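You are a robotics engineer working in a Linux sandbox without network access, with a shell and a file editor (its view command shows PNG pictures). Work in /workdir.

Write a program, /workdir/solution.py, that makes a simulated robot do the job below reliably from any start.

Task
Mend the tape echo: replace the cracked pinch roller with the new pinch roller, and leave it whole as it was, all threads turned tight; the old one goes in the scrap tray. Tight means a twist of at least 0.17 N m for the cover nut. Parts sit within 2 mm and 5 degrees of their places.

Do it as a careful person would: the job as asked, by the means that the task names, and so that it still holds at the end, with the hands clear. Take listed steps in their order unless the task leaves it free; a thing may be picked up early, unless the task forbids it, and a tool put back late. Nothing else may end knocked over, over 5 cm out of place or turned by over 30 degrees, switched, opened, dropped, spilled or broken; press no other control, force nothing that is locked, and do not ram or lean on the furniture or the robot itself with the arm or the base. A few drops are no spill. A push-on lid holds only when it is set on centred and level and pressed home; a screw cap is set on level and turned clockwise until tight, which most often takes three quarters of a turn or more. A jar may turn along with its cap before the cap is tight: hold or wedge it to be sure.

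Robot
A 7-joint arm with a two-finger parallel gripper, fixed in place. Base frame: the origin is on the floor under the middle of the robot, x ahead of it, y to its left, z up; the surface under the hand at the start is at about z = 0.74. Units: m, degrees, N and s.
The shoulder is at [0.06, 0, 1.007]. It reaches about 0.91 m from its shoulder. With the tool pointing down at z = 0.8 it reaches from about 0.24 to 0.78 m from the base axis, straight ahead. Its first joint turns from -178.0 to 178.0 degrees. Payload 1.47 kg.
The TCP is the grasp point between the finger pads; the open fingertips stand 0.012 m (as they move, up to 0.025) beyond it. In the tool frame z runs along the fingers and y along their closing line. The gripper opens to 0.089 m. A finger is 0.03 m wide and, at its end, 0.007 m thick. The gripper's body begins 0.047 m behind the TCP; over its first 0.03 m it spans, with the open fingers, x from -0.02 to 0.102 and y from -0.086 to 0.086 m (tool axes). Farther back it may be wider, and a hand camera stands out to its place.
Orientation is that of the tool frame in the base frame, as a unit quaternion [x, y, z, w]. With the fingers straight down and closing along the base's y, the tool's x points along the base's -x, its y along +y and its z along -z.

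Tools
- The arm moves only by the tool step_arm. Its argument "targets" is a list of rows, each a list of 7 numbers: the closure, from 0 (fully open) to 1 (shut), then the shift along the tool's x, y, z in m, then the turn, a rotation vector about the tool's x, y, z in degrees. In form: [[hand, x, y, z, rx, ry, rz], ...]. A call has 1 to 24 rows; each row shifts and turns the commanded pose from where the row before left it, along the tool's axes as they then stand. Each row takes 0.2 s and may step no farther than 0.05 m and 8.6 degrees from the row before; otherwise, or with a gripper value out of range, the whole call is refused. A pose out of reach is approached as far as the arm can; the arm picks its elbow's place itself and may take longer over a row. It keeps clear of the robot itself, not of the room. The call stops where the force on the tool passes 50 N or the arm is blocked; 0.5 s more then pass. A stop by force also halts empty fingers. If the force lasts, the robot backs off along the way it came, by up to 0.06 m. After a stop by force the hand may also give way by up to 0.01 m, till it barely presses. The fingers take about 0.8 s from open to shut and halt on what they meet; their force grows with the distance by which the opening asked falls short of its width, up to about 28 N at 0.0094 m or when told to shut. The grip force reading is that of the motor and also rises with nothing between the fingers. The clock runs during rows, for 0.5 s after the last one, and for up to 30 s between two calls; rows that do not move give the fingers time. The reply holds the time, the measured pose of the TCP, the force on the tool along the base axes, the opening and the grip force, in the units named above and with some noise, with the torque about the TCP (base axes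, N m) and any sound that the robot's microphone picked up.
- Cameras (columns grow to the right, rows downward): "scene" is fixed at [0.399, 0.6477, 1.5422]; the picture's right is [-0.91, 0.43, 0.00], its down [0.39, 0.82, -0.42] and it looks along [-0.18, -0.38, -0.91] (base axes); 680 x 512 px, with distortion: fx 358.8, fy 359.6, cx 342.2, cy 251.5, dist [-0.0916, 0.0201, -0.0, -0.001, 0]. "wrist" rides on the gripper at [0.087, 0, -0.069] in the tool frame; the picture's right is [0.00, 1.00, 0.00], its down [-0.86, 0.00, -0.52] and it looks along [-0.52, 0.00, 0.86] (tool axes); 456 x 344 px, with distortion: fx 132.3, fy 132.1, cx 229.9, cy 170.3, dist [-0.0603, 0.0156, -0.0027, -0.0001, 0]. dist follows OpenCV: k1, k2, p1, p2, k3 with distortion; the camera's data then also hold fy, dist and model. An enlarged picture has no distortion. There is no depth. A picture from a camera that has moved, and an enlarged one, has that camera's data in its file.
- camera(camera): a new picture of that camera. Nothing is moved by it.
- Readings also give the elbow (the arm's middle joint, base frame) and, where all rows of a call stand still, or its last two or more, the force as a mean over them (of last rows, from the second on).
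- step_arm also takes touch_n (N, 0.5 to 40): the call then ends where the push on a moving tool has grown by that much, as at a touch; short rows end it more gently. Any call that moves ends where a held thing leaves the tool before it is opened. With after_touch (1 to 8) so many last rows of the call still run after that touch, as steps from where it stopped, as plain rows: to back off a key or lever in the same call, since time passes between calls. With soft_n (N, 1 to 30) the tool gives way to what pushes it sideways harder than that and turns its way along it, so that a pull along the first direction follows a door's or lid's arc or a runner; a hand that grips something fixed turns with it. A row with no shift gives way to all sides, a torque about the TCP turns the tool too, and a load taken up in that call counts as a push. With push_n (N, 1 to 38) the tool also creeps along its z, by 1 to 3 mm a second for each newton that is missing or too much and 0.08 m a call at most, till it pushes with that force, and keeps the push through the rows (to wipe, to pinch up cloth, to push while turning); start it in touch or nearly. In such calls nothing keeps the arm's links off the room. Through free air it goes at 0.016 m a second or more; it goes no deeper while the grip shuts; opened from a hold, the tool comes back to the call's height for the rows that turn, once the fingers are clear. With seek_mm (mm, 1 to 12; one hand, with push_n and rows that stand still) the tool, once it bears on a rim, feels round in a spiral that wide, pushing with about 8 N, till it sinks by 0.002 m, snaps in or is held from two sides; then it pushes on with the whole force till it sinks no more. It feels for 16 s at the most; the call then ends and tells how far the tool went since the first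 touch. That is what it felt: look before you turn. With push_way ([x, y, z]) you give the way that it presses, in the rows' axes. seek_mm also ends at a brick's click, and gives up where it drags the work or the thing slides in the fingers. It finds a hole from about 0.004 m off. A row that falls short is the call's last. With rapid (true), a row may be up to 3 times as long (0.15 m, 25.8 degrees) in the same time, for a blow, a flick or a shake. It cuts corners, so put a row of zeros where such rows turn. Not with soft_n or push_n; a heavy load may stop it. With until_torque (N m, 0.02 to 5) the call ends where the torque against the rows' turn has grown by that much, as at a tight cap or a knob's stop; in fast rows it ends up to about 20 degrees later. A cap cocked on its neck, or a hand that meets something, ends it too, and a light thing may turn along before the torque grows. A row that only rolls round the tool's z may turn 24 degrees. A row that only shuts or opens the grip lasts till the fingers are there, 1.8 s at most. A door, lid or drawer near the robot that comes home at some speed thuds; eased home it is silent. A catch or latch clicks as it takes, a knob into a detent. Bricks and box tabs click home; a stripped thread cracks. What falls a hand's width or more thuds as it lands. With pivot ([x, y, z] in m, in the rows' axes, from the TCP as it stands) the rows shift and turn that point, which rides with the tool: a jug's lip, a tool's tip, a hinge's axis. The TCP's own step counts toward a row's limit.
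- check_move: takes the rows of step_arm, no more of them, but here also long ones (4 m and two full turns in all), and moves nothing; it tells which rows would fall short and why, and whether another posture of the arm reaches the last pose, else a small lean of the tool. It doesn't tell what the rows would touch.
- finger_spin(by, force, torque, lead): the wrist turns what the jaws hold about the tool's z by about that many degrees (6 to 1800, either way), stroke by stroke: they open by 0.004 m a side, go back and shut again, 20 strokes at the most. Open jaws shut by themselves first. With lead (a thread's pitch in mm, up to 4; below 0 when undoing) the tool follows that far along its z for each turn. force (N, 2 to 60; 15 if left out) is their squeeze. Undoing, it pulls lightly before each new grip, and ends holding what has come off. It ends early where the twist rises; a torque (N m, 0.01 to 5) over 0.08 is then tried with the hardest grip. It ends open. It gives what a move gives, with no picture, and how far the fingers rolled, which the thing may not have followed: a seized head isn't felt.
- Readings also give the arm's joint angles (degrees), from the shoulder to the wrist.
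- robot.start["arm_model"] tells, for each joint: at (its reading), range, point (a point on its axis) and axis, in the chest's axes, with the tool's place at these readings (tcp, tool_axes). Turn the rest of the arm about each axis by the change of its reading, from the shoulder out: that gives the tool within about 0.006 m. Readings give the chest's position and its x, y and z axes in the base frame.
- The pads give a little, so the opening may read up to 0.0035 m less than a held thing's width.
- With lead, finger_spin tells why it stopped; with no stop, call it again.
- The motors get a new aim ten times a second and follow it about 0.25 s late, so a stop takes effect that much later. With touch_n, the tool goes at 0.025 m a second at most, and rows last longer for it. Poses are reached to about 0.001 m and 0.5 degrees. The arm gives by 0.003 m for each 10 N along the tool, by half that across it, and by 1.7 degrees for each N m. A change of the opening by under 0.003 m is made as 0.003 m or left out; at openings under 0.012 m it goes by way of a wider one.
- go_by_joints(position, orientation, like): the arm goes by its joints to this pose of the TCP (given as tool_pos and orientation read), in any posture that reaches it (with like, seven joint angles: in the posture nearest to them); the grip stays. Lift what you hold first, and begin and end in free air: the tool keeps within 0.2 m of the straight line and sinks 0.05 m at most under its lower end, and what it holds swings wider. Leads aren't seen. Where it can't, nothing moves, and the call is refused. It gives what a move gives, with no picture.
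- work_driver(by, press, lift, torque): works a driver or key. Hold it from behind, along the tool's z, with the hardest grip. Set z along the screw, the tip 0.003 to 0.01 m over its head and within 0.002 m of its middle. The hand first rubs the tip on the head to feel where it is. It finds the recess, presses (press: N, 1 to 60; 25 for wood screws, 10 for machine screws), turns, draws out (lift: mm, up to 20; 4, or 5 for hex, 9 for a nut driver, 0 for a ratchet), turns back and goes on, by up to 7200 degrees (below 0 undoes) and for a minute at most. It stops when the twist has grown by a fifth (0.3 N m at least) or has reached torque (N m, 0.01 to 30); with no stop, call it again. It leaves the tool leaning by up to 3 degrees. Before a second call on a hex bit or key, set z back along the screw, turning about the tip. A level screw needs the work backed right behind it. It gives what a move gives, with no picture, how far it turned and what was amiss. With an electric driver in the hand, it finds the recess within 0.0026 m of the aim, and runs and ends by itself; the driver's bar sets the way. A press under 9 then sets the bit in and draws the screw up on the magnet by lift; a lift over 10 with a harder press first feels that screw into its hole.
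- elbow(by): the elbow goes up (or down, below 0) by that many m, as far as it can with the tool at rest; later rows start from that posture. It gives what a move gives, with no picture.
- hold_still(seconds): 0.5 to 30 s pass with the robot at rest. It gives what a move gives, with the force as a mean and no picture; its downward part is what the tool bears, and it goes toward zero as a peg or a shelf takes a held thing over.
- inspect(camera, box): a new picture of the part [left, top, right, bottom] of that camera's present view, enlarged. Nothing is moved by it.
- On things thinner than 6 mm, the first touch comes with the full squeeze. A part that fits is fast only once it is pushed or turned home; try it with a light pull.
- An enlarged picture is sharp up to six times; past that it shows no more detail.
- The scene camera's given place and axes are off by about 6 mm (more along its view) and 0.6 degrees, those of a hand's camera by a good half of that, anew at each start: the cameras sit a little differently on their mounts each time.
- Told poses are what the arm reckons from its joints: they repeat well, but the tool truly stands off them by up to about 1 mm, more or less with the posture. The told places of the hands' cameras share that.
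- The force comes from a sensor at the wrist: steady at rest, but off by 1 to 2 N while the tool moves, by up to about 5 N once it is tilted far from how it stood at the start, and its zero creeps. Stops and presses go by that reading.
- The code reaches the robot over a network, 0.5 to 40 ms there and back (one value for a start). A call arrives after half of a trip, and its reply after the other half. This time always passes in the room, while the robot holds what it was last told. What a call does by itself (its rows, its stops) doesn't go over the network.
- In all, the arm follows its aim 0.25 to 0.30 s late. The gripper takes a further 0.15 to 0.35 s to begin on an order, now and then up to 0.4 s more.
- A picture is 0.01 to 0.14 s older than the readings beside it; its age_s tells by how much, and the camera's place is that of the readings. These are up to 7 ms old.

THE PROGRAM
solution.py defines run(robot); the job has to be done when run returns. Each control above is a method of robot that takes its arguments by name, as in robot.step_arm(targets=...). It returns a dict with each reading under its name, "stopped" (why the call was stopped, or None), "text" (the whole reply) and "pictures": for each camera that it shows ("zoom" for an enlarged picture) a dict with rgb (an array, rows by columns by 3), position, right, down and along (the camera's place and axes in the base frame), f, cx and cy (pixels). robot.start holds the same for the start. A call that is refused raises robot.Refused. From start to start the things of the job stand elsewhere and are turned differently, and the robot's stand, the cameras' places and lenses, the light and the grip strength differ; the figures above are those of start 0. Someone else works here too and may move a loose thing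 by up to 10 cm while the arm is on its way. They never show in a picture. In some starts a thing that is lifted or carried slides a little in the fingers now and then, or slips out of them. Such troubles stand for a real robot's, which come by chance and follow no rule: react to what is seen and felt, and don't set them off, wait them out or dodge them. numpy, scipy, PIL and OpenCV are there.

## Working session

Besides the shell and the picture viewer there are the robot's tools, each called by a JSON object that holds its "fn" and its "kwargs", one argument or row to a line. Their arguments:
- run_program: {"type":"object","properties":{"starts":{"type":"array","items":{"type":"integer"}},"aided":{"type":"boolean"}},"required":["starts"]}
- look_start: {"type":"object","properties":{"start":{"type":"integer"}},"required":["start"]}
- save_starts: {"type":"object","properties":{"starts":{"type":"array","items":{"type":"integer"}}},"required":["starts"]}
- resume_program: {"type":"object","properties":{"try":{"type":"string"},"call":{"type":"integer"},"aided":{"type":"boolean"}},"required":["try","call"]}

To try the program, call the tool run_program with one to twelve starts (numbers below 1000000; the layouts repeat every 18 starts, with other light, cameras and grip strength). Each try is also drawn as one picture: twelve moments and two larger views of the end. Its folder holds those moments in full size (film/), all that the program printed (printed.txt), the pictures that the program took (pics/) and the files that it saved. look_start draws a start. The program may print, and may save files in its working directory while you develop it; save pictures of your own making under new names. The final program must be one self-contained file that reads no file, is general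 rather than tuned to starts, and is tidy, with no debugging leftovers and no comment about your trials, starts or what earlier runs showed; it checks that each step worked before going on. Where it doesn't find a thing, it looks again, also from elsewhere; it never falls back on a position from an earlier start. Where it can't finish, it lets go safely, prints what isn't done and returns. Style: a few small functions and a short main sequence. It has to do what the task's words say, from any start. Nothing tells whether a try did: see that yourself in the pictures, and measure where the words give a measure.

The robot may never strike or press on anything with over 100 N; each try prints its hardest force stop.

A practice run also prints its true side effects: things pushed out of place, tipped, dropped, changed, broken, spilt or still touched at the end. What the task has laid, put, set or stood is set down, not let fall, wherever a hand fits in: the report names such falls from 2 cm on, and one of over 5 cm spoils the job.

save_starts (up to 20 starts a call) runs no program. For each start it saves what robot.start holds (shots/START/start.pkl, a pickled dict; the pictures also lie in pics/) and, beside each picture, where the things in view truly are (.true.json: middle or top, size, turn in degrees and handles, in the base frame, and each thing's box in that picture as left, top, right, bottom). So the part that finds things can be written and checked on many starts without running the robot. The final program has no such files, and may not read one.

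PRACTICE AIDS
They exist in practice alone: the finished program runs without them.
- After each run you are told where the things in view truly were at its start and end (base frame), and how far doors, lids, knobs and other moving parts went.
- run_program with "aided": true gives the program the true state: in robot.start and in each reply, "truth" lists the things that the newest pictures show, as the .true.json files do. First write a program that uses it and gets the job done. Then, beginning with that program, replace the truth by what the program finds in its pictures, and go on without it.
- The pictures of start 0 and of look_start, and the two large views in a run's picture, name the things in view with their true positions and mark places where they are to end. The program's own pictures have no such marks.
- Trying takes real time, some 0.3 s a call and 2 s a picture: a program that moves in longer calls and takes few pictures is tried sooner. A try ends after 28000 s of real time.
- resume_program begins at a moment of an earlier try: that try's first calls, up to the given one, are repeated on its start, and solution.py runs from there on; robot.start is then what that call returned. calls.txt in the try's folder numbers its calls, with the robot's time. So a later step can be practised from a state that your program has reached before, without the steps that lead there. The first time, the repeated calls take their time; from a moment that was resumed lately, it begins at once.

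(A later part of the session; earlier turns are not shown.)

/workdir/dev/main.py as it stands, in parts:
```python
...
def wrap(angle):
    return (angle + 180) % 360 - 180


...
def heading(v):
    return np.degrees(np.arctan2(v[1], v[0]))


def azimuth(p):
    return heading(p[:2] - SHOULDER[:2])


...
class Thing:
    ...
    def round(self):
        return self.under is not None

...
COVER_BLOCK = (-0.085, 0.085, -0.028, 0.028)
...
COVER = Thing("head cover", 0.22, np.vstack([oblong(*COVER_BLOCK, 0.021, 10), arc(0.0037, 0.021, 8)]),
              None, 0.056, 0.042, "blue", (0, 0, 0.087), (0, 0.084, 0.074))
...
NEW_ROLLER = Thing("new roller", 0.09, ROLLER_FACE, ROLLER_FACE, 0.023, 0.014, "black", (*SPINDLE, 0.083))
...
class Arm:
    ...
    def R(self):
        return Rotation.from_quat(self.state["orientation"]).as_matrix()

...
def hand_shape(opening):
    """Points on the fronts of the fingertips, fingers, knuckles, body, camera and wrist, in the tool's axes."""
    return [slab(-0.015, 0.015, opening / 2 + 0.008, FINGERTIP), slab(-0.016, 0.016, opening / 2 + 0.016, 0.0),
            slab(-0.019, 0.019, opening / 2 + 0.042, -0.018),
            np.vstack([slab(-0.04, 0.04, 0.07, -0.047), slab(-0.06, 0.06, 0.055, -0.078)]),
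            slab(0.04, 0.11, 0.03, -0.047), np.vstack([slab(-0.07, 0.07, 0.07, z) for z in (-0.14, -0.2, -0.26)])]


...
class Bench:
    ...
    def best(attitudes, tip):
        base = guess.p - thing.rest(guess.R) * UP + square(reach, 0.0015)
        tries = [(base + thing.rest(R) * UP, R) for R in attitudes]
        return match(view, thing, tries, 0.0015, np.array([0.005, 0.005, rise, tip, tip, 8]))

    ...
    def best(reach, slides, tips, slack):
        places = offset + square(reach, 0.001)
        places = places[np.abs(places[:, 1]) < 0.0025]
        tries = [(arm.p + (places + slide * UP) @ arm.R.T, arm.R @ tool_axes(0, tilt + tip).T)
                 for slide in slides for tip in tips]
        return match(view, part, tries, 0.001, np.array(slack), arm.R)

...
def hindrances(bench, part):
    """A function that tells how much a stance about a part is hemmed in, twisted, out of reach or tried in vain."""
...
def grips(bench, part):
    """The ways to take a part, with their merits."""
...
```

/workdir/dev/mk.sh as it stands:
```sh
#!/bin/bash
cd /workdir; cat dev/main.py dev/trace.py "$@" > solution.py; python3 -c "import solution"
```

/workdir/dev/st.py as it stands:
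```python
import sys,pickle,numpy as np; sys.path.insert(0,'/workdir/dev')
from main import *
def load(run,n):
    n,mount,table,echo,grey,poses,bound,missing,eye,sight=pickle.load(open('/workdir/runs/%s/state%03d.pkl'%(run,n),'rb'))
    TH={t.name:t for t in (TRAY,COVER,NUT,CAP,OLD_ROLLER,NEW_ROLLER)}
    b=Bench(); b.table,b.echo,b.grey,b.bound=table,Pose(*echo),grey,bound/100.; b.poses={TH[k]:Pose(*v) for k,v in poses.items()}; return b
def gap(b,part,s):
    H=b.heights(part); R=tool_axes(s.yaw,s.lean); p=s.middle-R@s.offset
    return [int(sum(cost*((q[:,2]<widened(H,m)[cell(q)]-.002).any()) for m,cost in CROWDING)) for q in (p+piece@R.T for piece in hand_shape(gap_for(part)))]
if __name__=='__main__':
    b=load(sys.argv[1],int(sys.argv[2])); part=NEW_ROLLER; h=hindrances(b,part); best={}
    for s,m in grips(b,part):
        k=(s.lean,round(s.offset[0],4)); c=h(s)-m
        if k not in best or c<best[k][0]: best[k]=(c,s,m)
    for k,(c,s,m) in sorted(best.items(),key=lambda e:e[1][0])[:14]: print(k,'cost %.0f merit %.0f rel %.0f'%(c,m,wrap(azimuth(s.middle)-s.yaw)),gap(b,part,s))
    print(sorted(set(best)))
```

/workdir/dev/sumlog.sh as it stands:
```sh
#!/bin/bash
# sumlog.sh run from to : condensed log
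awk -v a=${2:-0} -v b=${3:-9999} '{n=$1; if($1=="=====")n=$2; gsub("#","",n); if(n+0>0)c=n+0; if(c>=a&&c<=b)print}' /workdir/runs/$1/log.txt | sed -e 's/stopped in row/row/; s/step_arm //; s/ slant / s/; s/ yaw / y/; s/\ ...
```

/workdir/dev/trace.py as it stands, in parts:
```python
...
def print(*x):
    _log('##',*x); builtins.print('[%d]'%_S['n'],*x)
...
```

```bash
cd /workdir && sed -n 1,46p dev/main.py; cat > dev/st2.py <<'E'
import sys; sys.path.insert(0,'/workdir/dev')
from st import *
b=load(sys.argv[1],int(sys.argv[2])); part=NEW_ROLLER; h=hindrances(b,part); best={}
for s,m in grips(b,part):
    k=(s.lean,round(s.offset[0],4)); c=h(s)-m
    if k not in best or c<best[k][0]: best[k]=(c,s,m)
for k,(c,s,m) in sorted(best.items(),key=lambda e:e[1][0]): print(k,'cost %.0f merit %.0f rel %.0f'%(c,m,wrap(azimuth(s.middle)-s.yaw)),gap(b,part,s), s.offset.round(4))
print(b.poses[part].p, b.echo.p, heading(b.echo.R[:,0]), b.poses[COVER].p, b.table)
print((b.poses[part].p-b.echo.p)@b.echo.R, (b.poses[COVER].p-b.echo.p)@b.echo.R, COVER_BLOCK)
E
python3 dev/st2.py 050_start2002 172
```

```text
"""Replace the pinch roller of a tape echo.

Things are found by matching their outlines in the wrist camera's pictures, and
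set down or fitted by touch. A step that goes amiss looks for its part anew.
Lengths are in metres, angles in degrees, heights of things above the table.
"""
from collections import Counter, namedtuple
from contextlib import suppress
from dataclasses import dataclass
from itertools import combinations, product

import cv2
import numpy as np
from scipy.optimize import least_squares
from scipy.spatial.transform import Rotation

UP = np.array([0.0, 0.0, 1.0])
SHOULDER = np.array([0.06, 0.0, 1.007])
WRIST, WRIST_REACH = 0.25, 0.69         # wrist behind the TCP, and from the shoulder
FULL_OPENING = 0.0888
FINGERTIP, HALF_FINGER = 0.0249, 0.015  # tip beyond the TCP when gripping; half its width
SHUT_TIP, SHALLOW = 0.0243, 0.0235      # tip beyond the TCP when shut; a part's middle in the shallowest grip
OVERLOOK, SURVEY, LOOKOUT = 0.175, 0.24, 0.36   # heights of the TCP for a view of a part, the echo, the table
TALLEST, CLEARANCE = 0.28, 0.012        # height allowed for what is not known; room kept on the way
CROWDING = ((0, 50), (0.004, 8), (0.008, 4), (0.016, 2), (0.032, 1))   # cost of coming so near to something
LIKENESS = 0.45                         # least quality of a match
SCREENED = 0.15                         # share of a part that may be hidden in a view of it
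LEANS = (-30, 54)                       # of the hand, that keep it clear of the table
ASIDE = np.linspace(-0.0115, 0.0115, 9)  # of a small part from the middle of the fingers
TWIST = 0.28                            # N m, for the cover nut
CELL = 0.004
PLAN = np.stack(np.meshgrid(*[np.arange(-0.9, 1.0, CELL)] * 2, indexing="ij"), -1)

Pose = namedtuple("Pose", "p R")
Stance = namedtuple("Stance", "middle yaw lean offset")     # of the hand about a part's middle
# A held part's middle in the tool's axes, the lean that sets it upright and, if it is held by
# its faces rather than its rim, the way that its top looks along the closing line.
Hold = namedtuple("Hold", "offset tilt facing", defaults=[0])


class Setback(Exception):
    """The step at hand went amiss and has to begin anew."""


# ---------------------------------------------------------------- geometry

(0, np.float64(0.0)) cost 68 merit -0 rel 11 [1, 1, 1, 65, 0, 0] [0.   0.   0.02]
(0, np.float64(-0.0058)) cost 70 merit -3 rel 11 [0, 0, 1, 65, 0, 0] [-0.0058  0.      0.02  ]
(0, np.float64(-0.0029)) cost 70 merit -2 rel 1 [1, 1, 1, 65, 0, 0] [-0.0029  0.      0.02  ]
(0, np.float64(0.0029)) cost 70 merit -2 rel 11 [1, 1, 1, 65, 0, 0] [0.0029 0.     0.02  ]
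(0, np.float64(0.0058)) cost 72 merit -3 rel 11 [1, 1, 1, 65, 0, 0] [0.0058 0.     0.02  ]
(0, np.float64(-0.0086)) cost 84 merit -19 rel 11 [0, 0, 0, 65, 0, 0] [-0.0086  0.      0.02  ]
(15, np.float64(-0.0029)) cost 85 merit -18 rel 11 [0, 1, 1, 65, 0, 0] [-0.0029  0.      0.0228]
(0, np.float64(-0.0115)) cost 86 merit -21 rel 11 [0, 0, 0, 65, 0, 0] [-0.0115  0.      0.02  ]
(15, np.float64(0.0)) cost 87 merit -16 rel 11 [1, 1, 3, 65, 0, 0] [0.     0.     0.0235]
(15, np.float64(-0.0058)) cost 87 merit -20 rel 11 [0, 1, 1, 65, 0, 0] [-0.0058  0.      0.022 ]
(15, np.float64(-0.0086)) cost 89 merit -22 rel 11 [0, 1, 1, 65, 0, 0] [-0.0086  0.      0.0212]
(0, np.float64(0.0086)) cost 89 merit -19 rel 11 [1, 1, 3, 65, 0, 0] [0.0086 0.     0.02  ]
(15, np.float64(-0.0115)) cost 90 merit -23 rel 11 [0, 0, 1, 65, 0, 0] [-0.0115  0.      0.0204]
(0, np.float64(0.0115)) cost 93 merit -21 rel 11 [1, 3, 3, 65, 0, 0] [0.0115 0.     0.02  ]
(30, np.float64(-0.0115)) cost 96 merit -26 rel 11 [0, 1, 1, 65, 0, 3] [-0.0115  0.      0.0209]
(30, np.float64(-0.0086)) cost 96 merit -24 rel 11 [0, 1, 3, 65, 0, 3] [-0.0086  0.      0.0226]
(-15, np.float64(0.0)) cost 153 merit -16 rel 81 [3, 3, 65, 65, 0, 0] [0.     0.     0.0235]
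(-15, np.float64(0.0029)) cost 156 merit -18 rel -79 [1, 3, 65, 65, 3, 0] [0.0029 0.     0.0228]
(-15, np.float64(0.0058)) cost 157 merit -20 rel 81 [3, 3, 65, 65, 0, 0] [0.0058 0.     0.022 ]
(-15, np.float64(0.0115)) cost 159 merit -23 rel -149 [0, 1, 3, 65, 65, 0] [0.0115 0.     0.0204]
(-30, np.float64(0.0086)) cost 160 merit -24 rel 91 [1, 3, 65, 65, 1, 0] [0.0086 0.     0.0226]
(-15, np.float64(0.0086)) cost 162 merit -22 rel 101 [3, 3, 65, 65, 3, 0] [0.0086 0.     0.0212]
(45, np.float64(-0.0115)) cost 163 merit -28 rel 11 [0, 1, 3, 65, 0, 65] [-0.0115  0.      0.021 ]
(-30, np.float64(0.0115)) cost 164 merit -26 rel 91 [3, 3, 65, 65, 1, 0] [0.0115 0.     0.0209]
[0.48065701 0.5421289  0.74710537] [0.36235887 0.43037899 0.7401    ] -48.90201658407425 [0.42626325 0.48661594 0.8351    ] 0.7401
[-0.0064501   0.16260655  0.00700537] [-0.00037195  0.08512477  0.095     ] (-0.085, 0.085, -0.028, 0.028)
```

```bash
cd /workdir && sed -i 's/slab(-0.06, 0.06, 0.055, -0.078)/slab(-0.055, 0.055, 0.055, -0.078)/' dev/main.py && python3 dev/st2.py 050_start2002 172 | head -8; cat dev/mkres.py; cat dev/x12.py dev/first.py
```

```text
(0, np.float64(-0.0115)) cost 28 merit -21 rel 11 [0, 0, 0, 7, 0, 0] [-0.0115  0.      0.02  ]
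(0, np.float64(-0.0086)) cost 34 merit -19 rel 11 [0, 0, 0, 15, 0, 0] [-0.0086  0.      0.02  ]
(0, np.float64(0.0)) cost 68 merit -0 rel 11 [1, 1, 1, 65, 0, 0] [0.   0.   0.02]
(0, np.float64(-0.0058)) cost 70 merit -3 rel 11 [0, 0, 1, 65, 0, 0] [-0.0058  0.      0.02  ]
(0, np.float64(-0.0029)) cost 70 merit -2 rel 1 [1, 1, 1, 65, 0, 0] [-0.0029  0.      0.02  ]
(0, np.float64(0.0029)) cost 70 merit -2 rel 11 [1, 1, 1, 65, 0, 0] [0.0029 0.     0.02  ]
(0, np.float64(0.0058)) cost 72 merit -3 rel 11 [1, 1, 1, 65, 0, 0] [0.0058 0.     0.02  ]
(15, np.float64(-0.0029)) cost 85 merit -18 rel 11 [0, 1, 1, 65, 0, 0] [-0.0029  0.      0.0228]
"""mkres.py run call exp.py : build solution.py that resumes at a step boundary and runs experiment(arm,bench)"""
import sys,pickle,base64,zlib,os,json,glob
run,n=sys.argv[1:3]; rd='/workdir/runs/'+run
st=pickle.load(open('%s/state%03d.pkl'%(rd,int(n)),'rb'))
blob=base64.b64encode(zlib.compress(pickle.dumps(st))).decode()
open('/workdir/dev/extra_res.py','w').write('''
import base64,zlib
def _resume(robot):
    n,mount,table,echo,grey,poses,bound,missing,eye,sight=pickle.loads(zlib.decompress(base64.b64decode("%s")))
    TH={t.name:t for t in (TRAY,COVER,NUT,CAP,OLD_ROLLER,NEW_ROLLER)}
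    _S['n']=n
    st=robot.hold_still(seconds=0.5); st=dict(st); st['pictures']={'wrist':robot.camera(camera='wrist')['pictures']['wrist']}; robot.start=st
    arm,bench=Arm(robot),Bench(); arm.mount=mount; arm.eye,arm.sight=eye,sight; arm.closure=1-arm.opening/FULL_OPENING
    bench.table,bench.echo,bench.grey,bench.bound=table,Pose(*echo),grey,bound/100.
    bench.poses={TH[k]:Pose(*v) for k,v in poses.items()}; bench.missing={TH[k]:v for k,v in missing.items()}
    experiment(arm,bench)
def _rest(arm,bench,first):
    for step in STEPS[first:]:
        if not persist(arm,bench,*step[1:]): print('FAILED',step[0]); break
    else: print('mended')
    persist(arm,bench,stand_clear)
_run=_resume
'''%blob)
os.system('/workdir/dev/mk.sh dev/extra_res.py '+' '.join('dev/'+e for e in sys.argv[3:]))
def experiment(arm,bench):
    persist(arm,bench,*STEPS[FIRST][1:]); persist(arm,bench,stand_clear)
FIRST=8
```

```bash
cd /workdir && python3 dev/mkres.py 049_start2002 170 x12.py first.py && ls -la solution.py
```

```text
-rw-r--r-- 1 agent agent 84499 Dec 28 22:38 solution.py
```

{"fn": "resume_program", "kwargs": {
  "try": "049_start2002",
  "call": 170
}}

```text
start 2002: the program ran to its end; ended at 469 s after 62 calls; force stops 0; side effects: none; picture: runs/051_start2002/film.png
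truly, at the start (base frame, m): tape echo middle [0.39, 0.454, 0.8], turned -49.0 degrees; new pinch roller middle [0.481, 0.541, 0.747], turned -48.0 degrees; head cover middle [0.364, 0.43, 0.827], turned -49.0 degrees; cover nut middle [0.364, 0.43, 0.855], turned -49.0 degrees; scrap tray top [0.211, 0.602, 0.744], turned -96.0 degrees; tape echo time knob middle [0.323, 0.395, 0.778], turned to 135.0 degrees (shut 0.0, open 270.0); tape echo repeat knob middle [0.35, 0.363, 0.778], turned to 135.0 degrees (shut 0.0, open 270.0); tape echo mix knob middle [0.378, 0.331, 0.778], turned to 135.0 degrees (shut 0.0, open 270.0); scrap tray middle [0.211, 0.602, 0.753], turned -96.0 degrees
truly, at the end (base frame, m): tape echo middle [0.39, 0.453, 0.8], turned -49.0 degrees; new pinch roller middle [0.392, 0.388, 0.823], turned -50.0 degrees; head cover middle [0.427, 0.486, 0.835], turned -49.0 degrees; roller cap middle [0.456, 0.445, 0.861], turned -45.0 degrees; cracked pinch roller middle [0.212, 0.602, 0.751], turned -90.0 degrees; scrap tray top [0.211, 0.602, 0.744], turned -96.0 degrees; tape echo repeat knob middle [0.35, 0.363, 0.778], turned to 135.0 degrees (shut 0.0, open 270.0); tape echo mix knob middle [0.378, 0.331, 0.778], turned to 135.0 degrees (shut 0.0, open 270.0); tape echo time knob middle [0.323, 0.395, 0.778], turned to 135.0 degrees (shut 0.0, open 270.0); badge tin middle [0.59, 0.216, 0.749], turned -33.0 degrees; scrap tray middle [0.211, 0.602, 0.753], turned -96.0 degrees; memory stick pack middle [0.661, 0.286, 0.748], turned 39.0 degrees; blue card box left front ear middle [0.659, 0.163, 0.741], turned to -0.0 degrees (shut 90.0, open 0.0); cased cassette middle [0.763, 0.369, 0.775], turned 45.0 degrees; blue card box left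 side middle [0.731, 0.235, 0.741], turned to 0.0 degrees (shut 90.0, open 0.0)
truly, parts that move: tape echo time knob turns from 0 (shut) to 270 (open) degrees: 135 at the start, 135 to 135 on the way, 135 at the end; tape echo repeat knob turns from 0 (shut) to 270 (open) degrees: 135 at the start, 135 to 135 on the way, 135 at the end; tape echo mix knob turns from 0 (shut) to 270 (open) degrees: 135 at the start, 135 to 135 on the way, 135 at the end; blue card box left side turns from 90 (shut) to 0 (open) degrees: 0 at the start, 0 to 0 on the way, 0 at the end; blue card box left back ear turns from 90 (shut) to 0 (open) degrees: 0 at the start, 0 to 0 on the way, 0 at the end; blue card box left front ear turns from 90 (shut) to 0 (open) degrees: -0 at the start, -0 to -0 on the way, -0 at the end; blue card box left lid wing turns from 90 (shut) to 0 (open) degrees: 0 at the start, 0 to 0 on the way, 0 at the end; blue card box front wall turns from 90 (shut) to 0 (open) degrees: -0 at the start, -0 to -0 on the way, -0 at the end
```

```bash
cd /workdir && cat runs/051_start2002/printed.txt | head; dev/sumlog.sh 051_start2002 170 240 170 | head -90
```

```text
 171 hold_still {'seconds': 0.5} t 390.3 [0.2106, 0.6021, 0.9152] F [0.1, 0.0, 0.1] w 0.0389 gf 0.1 [55.4, 34.7, 28.0, 81.5, -16.5, 67.7, 9.3]
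===== 172 put_back new roller t 390.3
 #175 tape echo q 0.98 [0.363 0.4305 0.7402] s0 y-48.9 
 #175 tape echo q 0.53 [0.3462 0.4158 0.7401] s0 y-48.9 
 #178 new roller q 0.90 [0.4805 0.5421 0.7472] s0 y120.7 M 0.62 
 180 best_stance new roller at [0.4805 0.5421 0.7471] rel 11 lean 0 x -0.011 [0, 0, 0, 7, 0, 0]
 #184 new roller q 0.91 [0.4807 0.5421 0.7472] s0 y83.3 M 0.70 
 #189 new roller q 0.80 [0.4803 0.5418 0.7592] s0 y-24.3 hold [-11.5 -0.2 20.4] tilt 0.1 kept 0.80 slid 0.80
 191 best_stance new roller at [0.532 0.308 0.7471] rel 63 lean 0 x -0.012 [0, 0, 0, 0, 0, 0]
 #193 new roller q 0.87 [0.5332 0.3079 0.7846] s0 y-22.7 hold [-11.6 -0.1 20.4] tilt 0.1 kept 0.87 slid 0.87
 195 {'touch_n': 2.5} t 419.9 [0.5422, 0.3024, 0.7676] F [-0.1, 0.2, 0.2] w 0.0228 gf 27.1 row 11: touch 
 #200 tape echo q 0.98 [0.363 0.4308 0.7401] s0 y-48.8 
 #200 tape echo q 0.53 [0.3694 0.4363 0.7401] s0 y-48.9 
 #203 new roller q 0.80 [0.5324 0.3079 0.7472] s0 y134.4 M 0.53 
 205 best_stance new roller at [0.5324 0.3079 0.7471] rel 62 lean 0 x 0.000 [0, 0, 0, 0, 0, 0]
 #209 new roller q 0.90 [0.5321 0.3083 0.7472] s0 y13.6 M 0.71 
 #214 new roller q 0.88 [0.5318 0.3082 0.7583] s0 y-28.2 hold [-0.3 -0. 19.8] tilt 0.2 kept 0.88 slid 0.88
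 #216 tape echo q 0.90 [0.3629 0.431 0.7402] s0 y-48.7 
 #216 tape echo q 0.47 [0.3472 0.4172 0.7402] s0 y-49.0 
 #217 new roller q 0.86 [0.392 0.3899 0.8661] s0 y76.9 hold [-0.3 -0.1 19.8] tilt 0.4 kept 0.86 slid 0.86
 224 {'touch_n': 2.5} t 456.4 [0.3924, 0.389, 0.864] F [-0.2, 0.0, 0.1] w 0.0228 gf 28.1 row 4: touch 
 225 {'push_n': 6, 'seek_mm': 3} t 460.5 [0.3913, 0.3888, 0.8428] F [-0.4, 0.6, 0.7] w 0.0228 gf 28.1 row 4: it sank and bears again, or is held from t 
 226 {'touch_n': 2.5} t 461.4 [0.3913, 0.3888, 0.8428] F [-0.3, 0.7, 0.5] w 0.0228 gf 28.3 row 2: touch 
 #230 new roller q 0.81 [0.391 0.3887 0.8232] s0 y137.7 M 0.63 
===== 230 stand_clear t 466.0
```

```bash
cd /workdir && ls runs/045_start1002/state* | tr '\n' ' '; grep "=====" runs/045_start1002/log.txt; echo "FIRST=10" > dev/first.py; python3 dev/mkres.py 045_start1002 239 x12.py first.py; dev/sumlog.sh 045_start1002 239 275 170 | head -40
```

```text
runs/045_start1002/state000.pkl runs/045_start1002/state015.pkl runs/045_start1002/state031.pkl runs/045_start1002/state041.pkl runs/045_start1002/state059.pkl runs/045_start1002/state086.pkl runs/045_start1002/state111.pkl runs/045_start1002/state136.pkl runs/045_start1002/state167.pkl runs/045_start1002/state200.pkl runs/045_start1002/state239.pkl runs/045_start1002/state271.pkl runs/045_start1002/state308.pkl runs/045_start1002/state312.pkl ===== 0 get_bearings t 0.0
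===== 15 calibrate t 19.9
===== 31 find scrap tray t 50.8
===== 41 find new roller t 63.2
===== 59 lay_aside cover nut t 78.9
===== 86 lay_aside head cover t 294.5
===== 111 lay_aside roller cap t 325.1
===== 136 scrap cracked roller t 357.5
===== 167 put_back new roller t 401.5
===== 200 press_on roller cap t 450.3
===== 239 put_back head cover t 505.0
===== 271 screw_on cover nut t 548.5
===== 308 scrap cracked roller t 759.4
===== 312 stand_clear t 765.3
 #239 roller cap q 0.74 [0.4966 0.3019 0.8361] s0 y171.9 err [0.6 -0.1 0.1] tilt 0 M 0.48 
===== 239 put_back head cover t 505.0
 #242 tape echo q 0.94 [0.447 0.3099 0.7401] s0 y-2.9 
 #242 tape echo q 0.58 [0.4475 0.315 0.7402] s0 y-2.8 
 #244 head cover q 0.83 [0.457 0.3914 0.8387] s3 y-3.1 err [1. -1.6 3.7] tilt 0 M 0.73 
 246 best_stance head cover at [0.457 0.3914 0.8387] rel 48 lean 0 x 0.000 [1, 1, 0, 0, 1, 0]
 #250 head cover q 0.87 [0.4565 0.3931 0.8348] s0 y-2.7 err [0.5 0.1 -0.2] tilt 0 M 0.81 
 #255 head cover q 0.65 [0.4526 0.3942 0.8465] s0 y-2.8 err [-3.4 0.2 -0.5] tilt 0 hold [-4.2 -0. 20.2] tilt 0.1 kept 0.65 slid 0.65
 #257 head cover q 0.67 [0.4425 0.3099 0.8943] s0 y-3.1 err [-3.5 -0.1 0.3] tilt 0 hold [-4.5 -0.1 20.1] tilt -0.1 kept 0.67 slid 0.67
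 265 {'touch_n': 2.5} t 537.0 [0.4524, 0.3102, 0.8629] F [-0.1, -0.7, 0.6] w 0.056 gf 27.8 row 7: touch 
 266 {'push_n': 6, 'seek_mm': 3} t 542.6 [0.4483, 0.3109, 0.847] F [0.0, -0.5, 0.8] w 0.056 gf 27.6 row 4: it sank and bears again, or is held from t 
 267 {'touch_n': 2.5} t 543.6 [0.4481, 0.3109, 0.847] F [0.4, -0.2, -0.1] w 0.056 gf 27.8 row 2: touch 
 #271 head cover q 0.88 [0.4475 0.3111 0.8269] s0 y-2.5 err [0.5 0.1 -0.1] tilt 0 M 0.78 
===== 271 screw_on cover nut t 548.5
 #274 tape echo q 0.57 [0.4467 0.3025 0.7401] s0 y-2.7 
 #274 tape echo q 0.90 [0.4472 0.3097 0.7401] s0 y-2.9 
```

{"fn": "resume_program", "kwargs": {
  "try": "045_start1002",
  "call": 239
}}

```text
start 1002: the program ran to its end; ended at 542 s after 29 calls; force stops 0; side effects: none; picture: runs/052_start1002/film.png
truly, at the start (base frame, m): tape echo middle [0.449, 0.346, 0.8], turned -3.0 degrees; new pinch roller middle [0.327, 0.624, 0.747], turned -36.0 degrees; head cover middle [0.447, 0.311, 0.827], turned -3.0 degrees; cover nut middle [0.447, 0.311, 0.855], turned -3.0 degrees; scrap tray top [0.127, 0.57, 0.744], turned 131.0 degrees; scrap tray middle [0.127, 0.57, 0.753], turned 131.0 degrees
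truly, at the end (base frame, m): tape echo middle [0.449, 0.346, 0.8], turned -3.0 degrees; head cover middle [0.446, 0.31, 0.827], turned -3.0 degrees; cover nut middle [0.416, 0.393, 0.821], turned -4.0 degrees; cracked pinch roller middle [0.127, 0.571, 0.751], turned -31.0 degrees; scrap tray top [0.127, 0.57, 0.744], turned 131.0 degrees; tape echo time knob middle [0.444, 0.257, 0.778], turned to 135.0 degrees (shut 0.0, open 270.0); tape echo repeat knob middle [0.486, 0.255, 0.778], turned to 135.0 degrees (shut 0.0, open 270.0); tape echo mix knob middle [0.528, 0.252, 0.778], turned to 135.0 degrees (shut 0.0, open 270.0); memory stick pack middle [0.59, 0.216, 0.748], turned 39.0 degrees; badge tin middle [0.52, 0.145, 0.749], turned -33.0 degrees; cased cassette middle [0.692, 0.298, 0.775], turned 45.0 degrees; blue card box left side middle [0.661, 0.164, 0.741], turned to 0.0 degrees (shut 90.0, open 0.0); blue card box left front ear middle [0.589, 0.092, 0.741], turned to -0.0 degrees (shut 90.0, open 0.0); tape echo leaflet middle [0.55, 0.626, 0.873], turned -48.0 degrees; blue card box left back ear middle [0.73, 0.234, 0.741], turned to 0.0 degrees (shut 90.0, open 0.0); blue card box left lid wing middle [0.806, 0.296, 0.741], turned to 0.0 degrees (shut 90.0, open 0.0)
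truly, parts that move: blue card box left front ear turns from 90 (shut) to 0 (open) degrees: -0 at the start, -0 to -0 on the way, -0 at the end; blue card box left side turns from 90 (shut) to 0 (open) degrees: 0 at the start, 0 to 0 on the way, 0 at the end; blue card box left back ear turns from 90 (shut) to 0 (open) degrees: 0 at the start, 0 to 0 on the way, 0 at the end; blue card box left lid wing turns from 90 (shut) to 0 (open) degrees: 0 at the start, 0 to 0 on the way, 0 at the end; blue card box front wall turns from 90 (shut) to 0 (open) degrees: -0 at the start, -0 to -0 on the way, -0 at the end; blue card box wall top turns from 90 (shut) to 0 (open) degrees: -0 at the start, -0 to -0 on the way, -0 at the end; blue card box back wall turns from 90 (shut) to 0 (open) degrees: -0 at the start, -0 to -0 on the way, -0 at the end; tape echo repeat knob turns from 0 (shut) to 270 (open) degrees: 135 at the start, 135 to 135 on the way, 135 at the end
```

```bash
cd /workdir && cat runs/052_start1002/printed.txt | head; dev/sumlog.sh 052_start1002 239 280 170 | head -40
```

```text
 240 hold_still {'seconds': 0.5} t 506.0 [0.4929, 0.2998, 0.9149] F [0.5, -0.2, 0.2] w 0.0347 gf 0.0 [16.7, 14.5, 19.5, 108.5, -5.5, 58.2, -48.3]
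===== 241 put_back head cover t 506.0
 #244 tape echo q 0.95 [0.4469 0.3107 0.7401] s0 y-2.9 
 #244 tape echo q 0.58 [0.4475 0.316 0.7401] s0 y-2.8 
 #246 head cover q 0.84 [0.4569 0.3914 0.8384] s3 y-3.0 M 0.73 
 248 best_stance head cover at [0.4569 0.3914 0.8384] rel 48 lean 0 x 0.000 [1, 1, 0, 0, 1, 0]
 #252 head cover q 0.87 [0.4565 0.3931 0.835 ] s0 y-2.7 M 0.82 
 #257 head cover q 0.67 [0.4559 0.3926 0.8473] s1 y-2.7 hold [-0.5 -0.1 19.5] tilt 0.6 kept 0.65 slid 0.67
 #259 head cover q 0.69 [0.4463 0.3112 0.8944] s0 y-2.7 hold [-0.6 -0.2 19.4] tilt 0.4 kept 0.68 slid 0.69
 262 {'touch_n': 2.5} t 533.5 [0.4474, 0.3104, 0.8466] F [0.3, -0.4, 0.4] w 0.056 gf 27.7 row 15: touch 
 #266 head cover q 0.80 [0.4465 0.3107 0.8273] s0 y-3.3 M 0.69 
===== 266 stand_clear t 538.4
```

```bash
cd /workdir && sed -n 46,520p dev/main.py
```

```text
def unit(v):
    return v / (np.linalg.norm(v, axis=-1, keepdims=True) + 1e-12)


def wrap(angle):
    return (angle + 180) % 360 - 180


def turn(rotvec):
    return Rotation.from_rotvec(rotvec, degrees=True).as_matrix()


def heading(v):
    return np.degrees(np.arctan2(v[1], v[0]))


def azimuth(p):
    return heading(p[:2] - SHOULDER[:2])


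def outward(yaw, p):
    """Of a yaw and its opposite, the one that points away from the robot at p."""
    return yaw if abs(wrap(yaw - azimuth(p))) <= 90 else yaw + 180


def slant(R):
    return np.degrees(np.arccos(np.clip(R[2, 2], -1, 1)))


def tool_axes(yaw, lean):
    """Fingers down and closing level, the camera's side toward `yaw` and raised by `lean`."""
    return turn(yaw * UP) @ np.diag([1.0, -1.0, -1.0]) @ turn([0, lean, 0])


def at(xy, z):
    return np.concatenate([xy[..., :2], np.broadcast_to(z, xy.shape[:-1])[..., None]], -1)


def square(half, step):
    side = np.arange(-half, half + step / 2, step)
    return at(np.stack(np.meshgrid(side, side), -1).reshape(-1, 2), 0.0)


def cell(p):
    return tuple(np.moveaxis(np.clip(np.rint((p[..., :2] - PLAN[0, 0]) / CELL), 0, len(PLAN) - 1).astype(int), -1, 0))


def depth(cells):
    """How far inside the marked region of the plan each cell lies."""
    return CELL * cv2.distanceTransform(cells.astype(np.uint8), cv2.DIST_L2, 5)


def hull(cells):
    corners = cv2.convexHull(cv2.findNonZero(cells.astype(np.uint8)))
    return cv2.fillConvexPoly(np.zeros(cells.shape, np.uint8), corners, 1) > 0


def widened(heights, margin):
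    return cv2.dilate(heights, cv2.getStructuringElement(cv2.MORPH_ELLIPSE, (2 * round(margin / CELL) + 1,) * 2))


def peaks(score, places, count, apart):
    """Indices of the best scores whose places lie apart."""
    score, best = score.copy(), []
    while len(best) < count and np.isfinite(score).any():
        best.append(np.argmax(score))
        score[np.linalg.norm(places - places[best[-1]], axis=-1) < apart] = -np.inf
    return best


# ---------------------------------------------------------------- the things
# An outline is an array of rows: a point on an edge, and the edge's direction there.

def arc(radius, z, count, spread=180):
    a = np.radians(spread * ((2 * np.arange(count) + 1) / count - 1))
    return np.stack([radius * np.cos(a), radius * np.sin(a), z + 0 * a, -np.sin(a), np.cos(a), 0 * a], -1)


def line(a, b, count):
    a, b = np.array(a, float), np.array(b, float)
    return np.array([[*(a + (b - a) * (i + 0.5) / count), *unit(b - a)] for i in range(count)])


def oblong(x0, x1, y0, y1, z, count, corner=0.004):
    return np.vstack([line((x0 + corner, y, z), (x1 - corner, y, z), 2 * count) for y in (y0, y1)]
                     + [line((x, y0 + corner, z), (x, y1 - corner, z), count) for x in (x0, x1)])


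def drum(radius, near, far, *rings):
    """A round part as an eye on its +x side sees it, with rings (radius, z) on the near face."""
    return np.vstack([arc(radius, near, 30), arc(radius, far, 10, 75)]
                     + [line((0, y, near), (0, y, far), 3) for y in (radius, -radius)]
                     + [arc(*ring, 20 // len(rings)) for ring in rings])


@dataclass(eq=False)
class Thing:
    name: str
    span: float                 # width of the view that shows it well
    top: np.ndarray             # outline from above
    under: np.ndarray = None    # outline from below, for round parts; its last ring tells it from the top
    width: float = 0.0
    height: float = 0.0
    tint: str = None
    seat: tuple = None          # its middle when in place, in the echo's axes
    perch: tuple = None         # where it waits meanwhile: on the tape window, or on the cover there
    proud: float = 0.0          # how far above its seat it rests until pressed or turned home
    faint: float = 0.0          # how much weaker its outline may be, as it mirrors what is round it

    @property
    def round(self):
        return self.under is not None

    def rest(self, R):
        """Height of the middle above what the thing lies on."""
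        angle = np.radians(slant(R))
        return (self.height * abs(np.cos(angle)) + self.width * np.sin(angle)) / 2

    def placed(self, p, R, eye, shape=None):
        """Points and directions of the outline that faces the eye, at one or many places."""
        outline = self.top
        if self is COVER:       # its rim is seen below the walls that face the eye
            rim = outline[np.abs(outline[:, :2]).max(1) > 0.01]
            walls = rim[:, :3] * (1 - rim[:, 3:]) * (1, 1, 0)
            rim[(((eye - p).reshape(-1, 3).mean(0) @ R - rim[:, :3]) * walls).sum(1) > 0, 2] -= self.height
            outline = np.vstack([outline, rim])
        if self.round:
            facing = np.mean(unit(eye - p) @ R[:, 2])
            outline, axis = (self.top, R[:, 2]) if facing > 0 else (self.under, -R[:, 2])
            if self is NUT and abs(facing) < 0.4:
                outline = NUT_ASIDE[int(facing < 0)]
            side = unit(np.cross(axis, eye - p))
            R = np.stack([np.cross(side, axis), side, axis + 0 * side], -1)
        outline, axes = outline if shape is None else shape, np.swapaxes(R, -1, -2)
        return p[..., None, :] + outline[:, :3] @ axes, outline[:, 3:] @ axes


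# The echo's axes stand on the table under its stud, x along the cover and y to the rear.
SPINDLE = (0.0502, -0.006)
ECHO_BLOCKS = [                 # x from, to, y from, to, top
    (-0.025, 0.085, -0.06, -0.04, 0.045),       # knobs
    (-0.124, 0.124, -0.045, 0.117, 0.0655),     # deck
    (-0.081, 0.081, -0.024, 0.024, 0.069),      # plate
    (-0.099, 0.099, 0.047, 0.105, 0.074),       # window
    (-0.068, -0.015, -0.001, 0.017, 0.088),     # heads
    (0.046, 0.054, -0.010, 0.012, 0.1),         # spindle and capstan
    (-0.004, 0.004, -0.004, 0.004, 0.121)]      # stud
TRAY_BLOCKS = [(-0.05, 0.05, -0.043, 0.043, 0.026), (-0.044, 0.044, -0.037, 0.037, 0.004)]
COVER_BLOCK = (-0.085, 0.085, -0.028, 0.028)
DECK = oblong(-0.118, 0.118, -0.0387, 0.1113, 0.0655, 10)
PLATE = oblong(-0.0811, 0.0811, -0.0242, 0.0244, 0.0688, 8)
WINDOW = oblong(-0.099, 0.099, 0.0475, 0.104, 0.074, 6)
ROLLER_FACE = drum(0.01145, 0.0068, -0.0068, (0.00524, 0.0071), (0.00326, 0.0071))
HUES = np.float32([[1, 0, 0], [-1, -1, 1], [0, 1, 0]])
TINTS = {"black": ((-0.15, -0.42), (0.17, 0.15)), "steel": ((-0.3, -0.45), (0.22, 0.4)),   # least and most
         "orange": ((0.1, -0.8), (0.85, -0.05)), "brass": ((-0.1, -2), (0.45, -0.35)),       # red and blue
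         "blue": ((-0.6, 0.08), (-0.1, 0.6)), "red": ((0.4, -0.5), (1.8, 0.1))}

ECHO = Thing("tape echo", 0.26, np.vstack([DECK, WINDOW, oblong(*COVER_BLOCK, 0.108, 8)]))
ECHO_FRONT = Thing("tape echo", 0.25, np.vstack([DECK[DECK[:, 1] < 0.04], PLATE[PLATE[:, 1] < 0.025]]))
ECHO_REAR = Thing("tape echo", 0.25, np.vstack([DECK[DECK[:, 1] > 0.0], WINDOW]))
TRAY = Thing("scrap tray", 0.18, oblong(-0.0505, 0.0505, -0.043, 0.043, 0.023, 8, 0.012), tint="red")
COVER = Thing("head cover", 0.22, np.vstack([oblong(*COVER_BLOCK, 0.021, 10), arc(0.0037, 0.021, 8)]),
              None, 0.056, 0.042, "blue", (0, 0, 0.087), (0, 0.084, 0.074))
NUT = Thing("cover nut", 0.09, drum(0.0116, 0.007, -0.0026, (0.00326, 0.007)),
            drum(0.0116, 0.0026, -0.007, (0.00326, 0.007), (0.0065, 0.007)),
            0.023, 0.014, "brass", (0, 0, 0.115), (-0.035, 0.083, 0.074), 0.006)
NUT_ASIDE = [np.vstack([drum(0.0116, near, near - 0.0096), arc(0.0065, end, 12, 80)]        # with the collar in view
                       + [line((0, y, end), (0, y, 0.4 * end), 4) for y in (0.0065, -0.0065)])
             for near, end in ((0.007, -0.007), (0.0026, 0.007))]
CAP = Thing("roller cap", 0.09, drum(0.0093, 0.0047, -0.0053, (0.0068, 0.0055)),
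            drum(0.0093, 0.0053, -0.0047, (0.0032, 0.0053)),
            0.019, 0.011, "steel", (*SPINDLE, 0.096), (0.05, 0.08, 0.116), 0.0015, 0.07)
OLD_ROLLER = Thing("cracked roller", 0.09, ROLLER_FACE, ROLLER_FACE, 0.023, 0.014, "orange", (*SPINDLE, 0.083))
NEW_ROLLER = Thing("new roller", 0.09, ROLLER_FACE, ROLLER_FACE, 0.023, 0.014, "black", (*SPINDLE, 0.083))

# A mark is a hue (weights of red, green and blue), the points that have it and those that lack it.
COVER_MARK = ((-1, 0, 1), [oblong(x, x + 0.05, -0.016, 0.016, 0, 5, 0) for x in (-0.075, 0.025)],
              [arc(0.004, 0, 8), oblong(-0.105, 0.105, -0.06, 0.06, 0, 12, 0)])
MARKS = {ECHO: COVER_MARK,
         COVER: (*COVER_MARK[:2], COVER_MARK[2][1:]),
         TRAY: ((1, -1, 0), [arc(0.02, 0, 12), oblong(-0.04, 0.04, -0.033, 0.033, 0, 5, 0)],
                [oblong(-0.07, 0.07, -0.062, 0.062, 0, 8, 0)])}


def lying(tilts, step):
    return [turn(yaw * UP) @ turn([0, tilt, 0]) for tilt in tilts for yaw in range(0, 360, step)]


UPRIGHT, UPSIDE_DOWN, ON_EDGE = lying([0], 360), lying([180], 360), lying([90], 20)
ASKEW = [(0, 0), (0, -8), (0, 8), (-18, 0), (18, 0), (-36, 0), (36, 0)]     # roll and pitch of a fallen cover
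LEANING = lying([25, 55, 125, 155], 36)


# ---------------------------------------------------------------- seeing

class View:
    """A picture without distortion, its camera corrected by the error of the mount."""

    def __init__(self, picture, mount):
        self.rgb = picture["rgb"].astype(np.float32)
        self.f, self.centre = picture["f"], np.array([picture["cx"], picture["cy"]])
        self.told = np.array(picture["position"]), np.array([picture[k] for k in ("right", "down", "along")])
        self.remount(mount)

    def remount(self, mount):
        eye, axes = self.told
        self.eye, self.axes = eye + mount[:3] @ axes, turn(mount[3:]) @ axes
        return self

    def project(self, points):
        v = (points - self.eye) @ self.axes.T
        return self.centre + self.f * v[..., :2] / np.maximum(v[..., 2:], 1e-3)

    def shows(self, uv):
        return ((uv > 1) & (uv < np.array(self.rgb.shape[1::-1]) - 2)).all(-1)

    def pixel(self, uv):
        nearest = np.clip(np.rint(uv[..., ::-1]), 0, np.array(self.rgb.shape[:2]) - 1)
        return tuple(np.moveaxis(nearest.astype(int), -1, 0))

    def sample(self, uv, image=None):
        count = uv.size // 2
        flat = np.resize(np.clip(uv, -9, 9999).astype(np.float32), (count // 1024 + 1, 1024, 2))
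        out = cv2.remap(self.rgb if image is None else image, flat, None, cv2.INTER_LINEAR,
                        borderMode=cv2.BORDER_REPLICATE)
        return out.reshape(-1, 3)[:count].reshape(*uv.shape[:-1], 3)

    def colour(self, points):
        """Logarithms of red over green, blue over green, and green."""
        return np.log(self.sample(self.project(points)) + 6) @ HUES

    def expanse(self, points):
        """The pixels of the even surface, lit or shaded, on which most of these points lie."""
        uv = self.project(points)
        seeds = self.pixel(uv[self.shows(uv)])
        colour = cv2.GaussianBlur(np.log(self.rgb + 6) @ HUES, (0, 0), 0.8)
        if len(seeds[0]) < len(points) / 2:
            return np.zeros(colour.shape[:2], bool)
        change = np.linalg.norm(np.concatenate(np.gradient(colour * (3, 1.5, 1), axis=(0, 1)), -1), axis=-1)
        red, blue, light = np.moveaxis(cv2.GaussianBlur(colour, (0, 0), 1.5) - np.median(colour[seeds], 0), -1, 0)
        alike = np.hypot((red + 0.05 * light) / 0.08, (blue - 0.1 * light) / 0.115) < 1
        even = alike & (change < 0.035 + 1.3 * np.median(change[seeds]))
        count, patches = cv2.connectedComponents(cv2.morphologyEx(even.astype(np.uint8), cv2.MORPH_OPEN, None), None, 4)
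        chosen = np.bincount(patches[seeds], minlength=count) > 0.04 * len(seeds[0])
        return cv2.morphologyEx((chosen[patches] & (patches > 0)).astype(np.uint8), cv2.MORPH_CLOSE, None) > 0

    def strokes(self, points, directions):
        uv = self.project(points)
        along = unit(self.project(points + 1e-4 * directions) - uv)
        return uv, along, along[..., ::-1] * [1, -1]

    def shares(self, points):
        """Each point's share of an outline: less where many crowd together in the picture."""
        uv = self.project(points.reshape(-1, *points.shape[-2:]).mean(0))
        apart = np.linalg.norm(uv[:, None] - uv, axis=-1)
        room = 1 / np.exp(-(apart / (0.08 * apart.max() + 1e-6)) ** 2).sum(1)
        return room / room.sum()

    def contrast(self, points, directions, blur):
        """From 0 to 1: how much the colour changes across each outline rather than along it."""
        image = cv2.GaussianBlur(self.rgb, (0, 0), blur)
        uv, along, across = self.strokes(points, directions)

        def step(way):
            a, b = self.sample(uv + blur * way, image), self.sample(uv - blur * way, image)
            return np.linalg.norm(a - b, axis=-1) / (40 + (a + b).mean(-1))

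        excess = np.maximum(step(across) - step(along), 0)
        return (excess / (excess + 0.06) * self.shows(uv)) @ self.shares(points)

    def edges(self, points, directions, reach):
        """For each point of an outline: the edge nearby, its normal and how distinct it is."""
        uv, along, across = self.strokes(points, directions)
        steps = np.linspace(-1, 1, 21)
        normal = across[:, None]
        probes = [uv[:, None] + reach * steps[:, None] * normal + k * along[:, None] for k in (-1.5, 0, 1.5)]
        rise = np.linalg.norm(np.mean([self.sample(q + normal) - self.sample(q - normal) for q in probes], 0), axis=-1)
        peak = (rise[:, 1:-1] >= rise[:, :-2]) & (rise[:, 1:-1] >= rise[:, 2:])
        best = 1 + np.argmax(peak * rise[:, 1:-1] * np.exp(-2 * steps[1:-1] ** 2), 1)
        a, b, c = (rise[np.arange(len(uv)), best + k] for k in (-1, 0, 1))
        shift = steps[best] + 0.1 * np.clip(0.5 * (a - c) / np.minimum(a - 2 * b + c, -1e-6), -1, 1)
        weight = b ** 2 / (b ** 2 + (4 + 0.08 * self.sample(uv).mean(-1)) ** 2)
        return uv + reach * shift[:, None] * across, across, weight * self.shows(uv) * peak.any(1)


def refine(view, thing, start, slack, axes):
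    """Draw an outline onto the edges nearby; slack says how freely it shifts and turns in these axes."""
    def pose(x):
        return Pose(start.p + axes @ (x * slack)[:3], turn(axes @ (x * slack)[3:]) @ start.R)

    def misfit(x):
        return ((view.project(thing.placed(*pose(x), view.eye)[0]) - uv) * normal).sum(-1)

    x = np.zeros(6)
    for reach in (9, 7, 5, 3, 3):
        uv, normal, weight = view.edges(*thing.placed(*pose(x), view.eye), reach)
        for _ in range(3):
            error = misfit(x)
            slope = np.stack([(misfit(x + 1e-3 * e) - error) / 1e-3 for e in np.eye(6)])
            trust = 0.3 * weight / (1 + (error / (0.3 * reach)) ** 2)
            x = x - np.linalg.solve((slope * trust) @ slope.T + np.eye(6), slope @ (trust * error) + x)
    return pose(x), weight * np.exp(-misfit(x) ** 2 / 2) @ view.shares(thing.placed(*pose(x), view.eye)[0])


def best_fit(fits):
    return max(fits, key=lambda fit: fit[1])


def match(view, thing, tries, step, slack, axes=np.eye(3)):
    """The best pose near any of the tries (places `step` apart, axes), and its quality from 0 to 1."""
    blur = max(1.2, 0.6 * step * view.f / np.linalg.norm(tries[0][0].mean(0) - view.eye))
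    scores = [view.contrast(*thing.placed(places, R, view.eye), blur) for places, R in tries]
    starts = [(score[i], Pose(places[i], R)) for score, (places, R) in zip(scores, tries)
              for i in peaks(score, places, 1 + 3 // len(tries), 1.5 * step)]
    best = sorted(starts, key=lambda start: -start[0])[:4]
    return best_fit(refine(view, thing, pose, slack, axes) for _, pose in best)


def marked(view, mark, z):
    """The poses at which a mark stands out most on the plane at this height."""
    hue, having, lacking = mark
    uv, places, yaws = view.project(at(PLAN, z)), at(PLAN, z).reshape(-1, 3), range(0, 180, 10)
    plan = np.log(view.sample(uv) + 6) @ np.float32(hue)

    def mean(points, yaw):
        kernel = np.zeros((81, 81), np.float32)
        cells = np.rint(points[:, :3] @ turn(yaw * UP)[:2].T / CELL + 40).astype(int)
        np.add.at(kernel, tuple(cells.T), 1 / len(points))
        return cv2.filter2D(plan, -1, kernel).ravel()

    score = np.array([np.min([mean(group, yaw) for group in having], 0)
                      - np.max([mean(group, yaw) for group in lacking], 0) for yaw in yaws])
    ahead = view.shows(uv) & (PLAN[..., 0] > 0) & (np.abs(np.linalg.norm(PLAN, axis=-1) - 0.6) < 0.35)
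    best = np.where(ahead.ravel(), score.max(0), -9)
    return [Pose(places[i], turn(yaws[score[:, i].argmax()] * UP))
            for i in peaks(best, places, 2, 0.06) if best[i] > 0.4]


# ---------------------------------------------------------------- the arm

class Arm:
    """Moves in the base frame, the fingers closing level, and notices when its load is gone."""

    def __init__(self, robot):
        self.robot, self.state = robot, robot.start
        self.closure, self.load, self.hold, self.mount = 0.0, None, None, np.zeros(6)
        self.sounds, self.lost = "", None
        self.lens = robot.start["pictures"]["wrist"]
        view = View(self.lens, self.mount)
        self.eye, self.sight = (view.eye - self.p) @ self.R, view.axes @ self.R

    @property
    def p(self):
        return np.array(self.state["tool_pos"])

    @property
    def R(self):
        return Rotation.from_quat(self.state["orientation"]).as_matrix()

    @property
    def yaw(self):
        return heading(self.R[:, 1]) + 90

    @property
    def lean(self):
        return np.degrees(np.arctan2(self.R[2, 0], -self.R[2, 2]))

    @property
    def camera(self):
        return self.p + self.R @ self.eye

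    @property
    def opening(self):
        return self.state["gripper_width"]

    @property
    def flipped(self):
        """Whether the wrist has turned over, as it may under a steep lean; it then has little room to move."""
        return self.state["joint angles"][5] < 0

    def call(self, name, **arguments):
        """Run a control that moves the arm; returns why it stopped, if it did."""
        self.state = getattr(self.robot, name)(**arguments)
        self.sounds += str(self.state.get("heard") or "")
        if self.load and self.opening < self.girth(self.load) - 0.008:
            self.lost, self.load = self.load, None
            raise Setback(f"the {self.lost.name} has left the fingers")
        return self.state["stopped"] or ""

    def girth(self, part):
        """The opening that a part takes up, as it is held."""
        return part.height if self.hold.facing else part.width

    def held_pose(self):
        return Pose(self.p + self.R @ self.hold.offset, self.R @ tool_axes(0, self.hold.tilt).T)

    def unwind(self, z):
        """Rise and take the plain posture: elbow up, the camera facing away from the robot."""
        self.move(at(self.p, max(z, self.p[2])))
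        way, far = float(azimuth(self.p)), np.linalg.norm((self.p - SHOULDER)[:2])
        p = at(SHOULDER + turn(way * UP)[:, 0] * np.clip(far, 0.35, 0.52), max(z, self.p[2]))
        orientation = Rotation.from_matrix(tool_axes(way, 0)).as_quat().tolist()
        with suppress(self.robot.Refused):
            self.call("go_by_joints", position=p.tolist(), orientation=orientation, like=[way, 0, 0, 90, 0, 90, 0])

    def course(self, p, yaw, lean, step, sweep=8):
        """Poses from here straight to a goal, turning the way round that keeps the last joint in its range."""
        swing = 0.0
        if yaw is not None:
            swing = wrap(azimuth(p) - azimuth(self.p)) - wrap(azimuth(p) - yaw) + self.state["joint angles"][6]
            swing += wrap(yaw - self.yaw - swing)
        tip = 0.0 if lean is None else lean - self.lean
        count = int(max(np.linalg.norm(p - self.p) / step, np.hypot(swing, tip) / sweep)) + 1
        return [Pose(self.p + k * (p - self.p), tool_axes(self.yaw + k * swing, self.lean + k * tip))
                for k in np.arange(1, count + 1) / count]

    def rows(self, course):
        return [[self.closure, *((b.p - a.p) @ a.R).tolist(),
                 *Rotation.from_matrix(a.R.T @ b.R).as_rotvec(degrees=True).tolist()]
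                for a, b in zip([Pose(self.p, self.R)] + course, course)]

    def still(self, count):
        return [[self.closure, 0, 0, 0, 0, 0, 0]] * count

    def follow(self, course, **feel):
        """Go along a course and come to rest; returns whether a touch ended the move."""
        rows = self.rows(course) + self.still(0 if feel else 2)
        for first in range(0, len(rows), 24):
            stopped = self.call("step_arm", targets=rows[first:first + 24], **feel)
            if stopped and "touch_n" not in feel:
                raise Setback("the arm was stopped on its way")
            if stopped:
                return True
        return False

    def move(self, p, yaw=None, lean=None, step=0.02, **feel):
        return self.follow(self.course(p, yaw, lean, step), **feel)

    def lower(self, p, yaw, lean, step=0.006, within=0.002):
        """Go to a pose through what should be free air."""
        if self.move(p, yaw, lean, step, touch_n=5) and np.linalg.norm(self.p - p) > within:
            raise Setback("something is in the hand's way")

    def settle(self, p, yaw, lean):
        for _ in range(3):
            if np.linalg.norm((self.p - p)[:2]) > 0.0003:
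                self.move(p, yaw, lean)

    def feel_down(self, z, step=0.002):
        return self.move(at(self.p, z), step=step, touch_n=2.5)

    def reaches(self, p, yaw, lean):
        return "fall short" not in self.robot.check_move(targets=self.rows(self.course(p, yaw, lean, 0.15, 30)))["text"]

    def grip(self, opening):
        self.load, self.closure = None, 1 - opening / FULL_OPENING
        self.call("step_arm", targets=self.still(1))

    def enlarge(self, middle, zoom):
        """A part of the wrist camera's view, its place reckoned from that of the TCP."""
        size = np.array(self.lens["rgb"].shape[1::-1])
        half = size / 2 / np.clip(zoom, 1, 6)
        middle = np.clip(np.multiply(middle, size), half, size - half)
        box = np.rint([*(middle - half), *(middle + half)]).astype(int).tolist()
        picture = self.robot.inspect(camera="wrist", box=box)["pictures"]["zoom"]
        position = self.p + self.sight @ self.eye @ [picture[k] for k in ("right", "down", "along")]
        return View(dict(picture, position=position), self.mount)

    def look(self, place=None, span=None):
        """The wrist camera's whole view, or the part of it that spans so much about a place."""
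        if place is None:
            return self.enlarge((0.5, 0.5), 1)
        v, size = self.sight @ ((place - self.p) @ self.R - self.eye), self.lens["rgb"].shape[1::-1]
```

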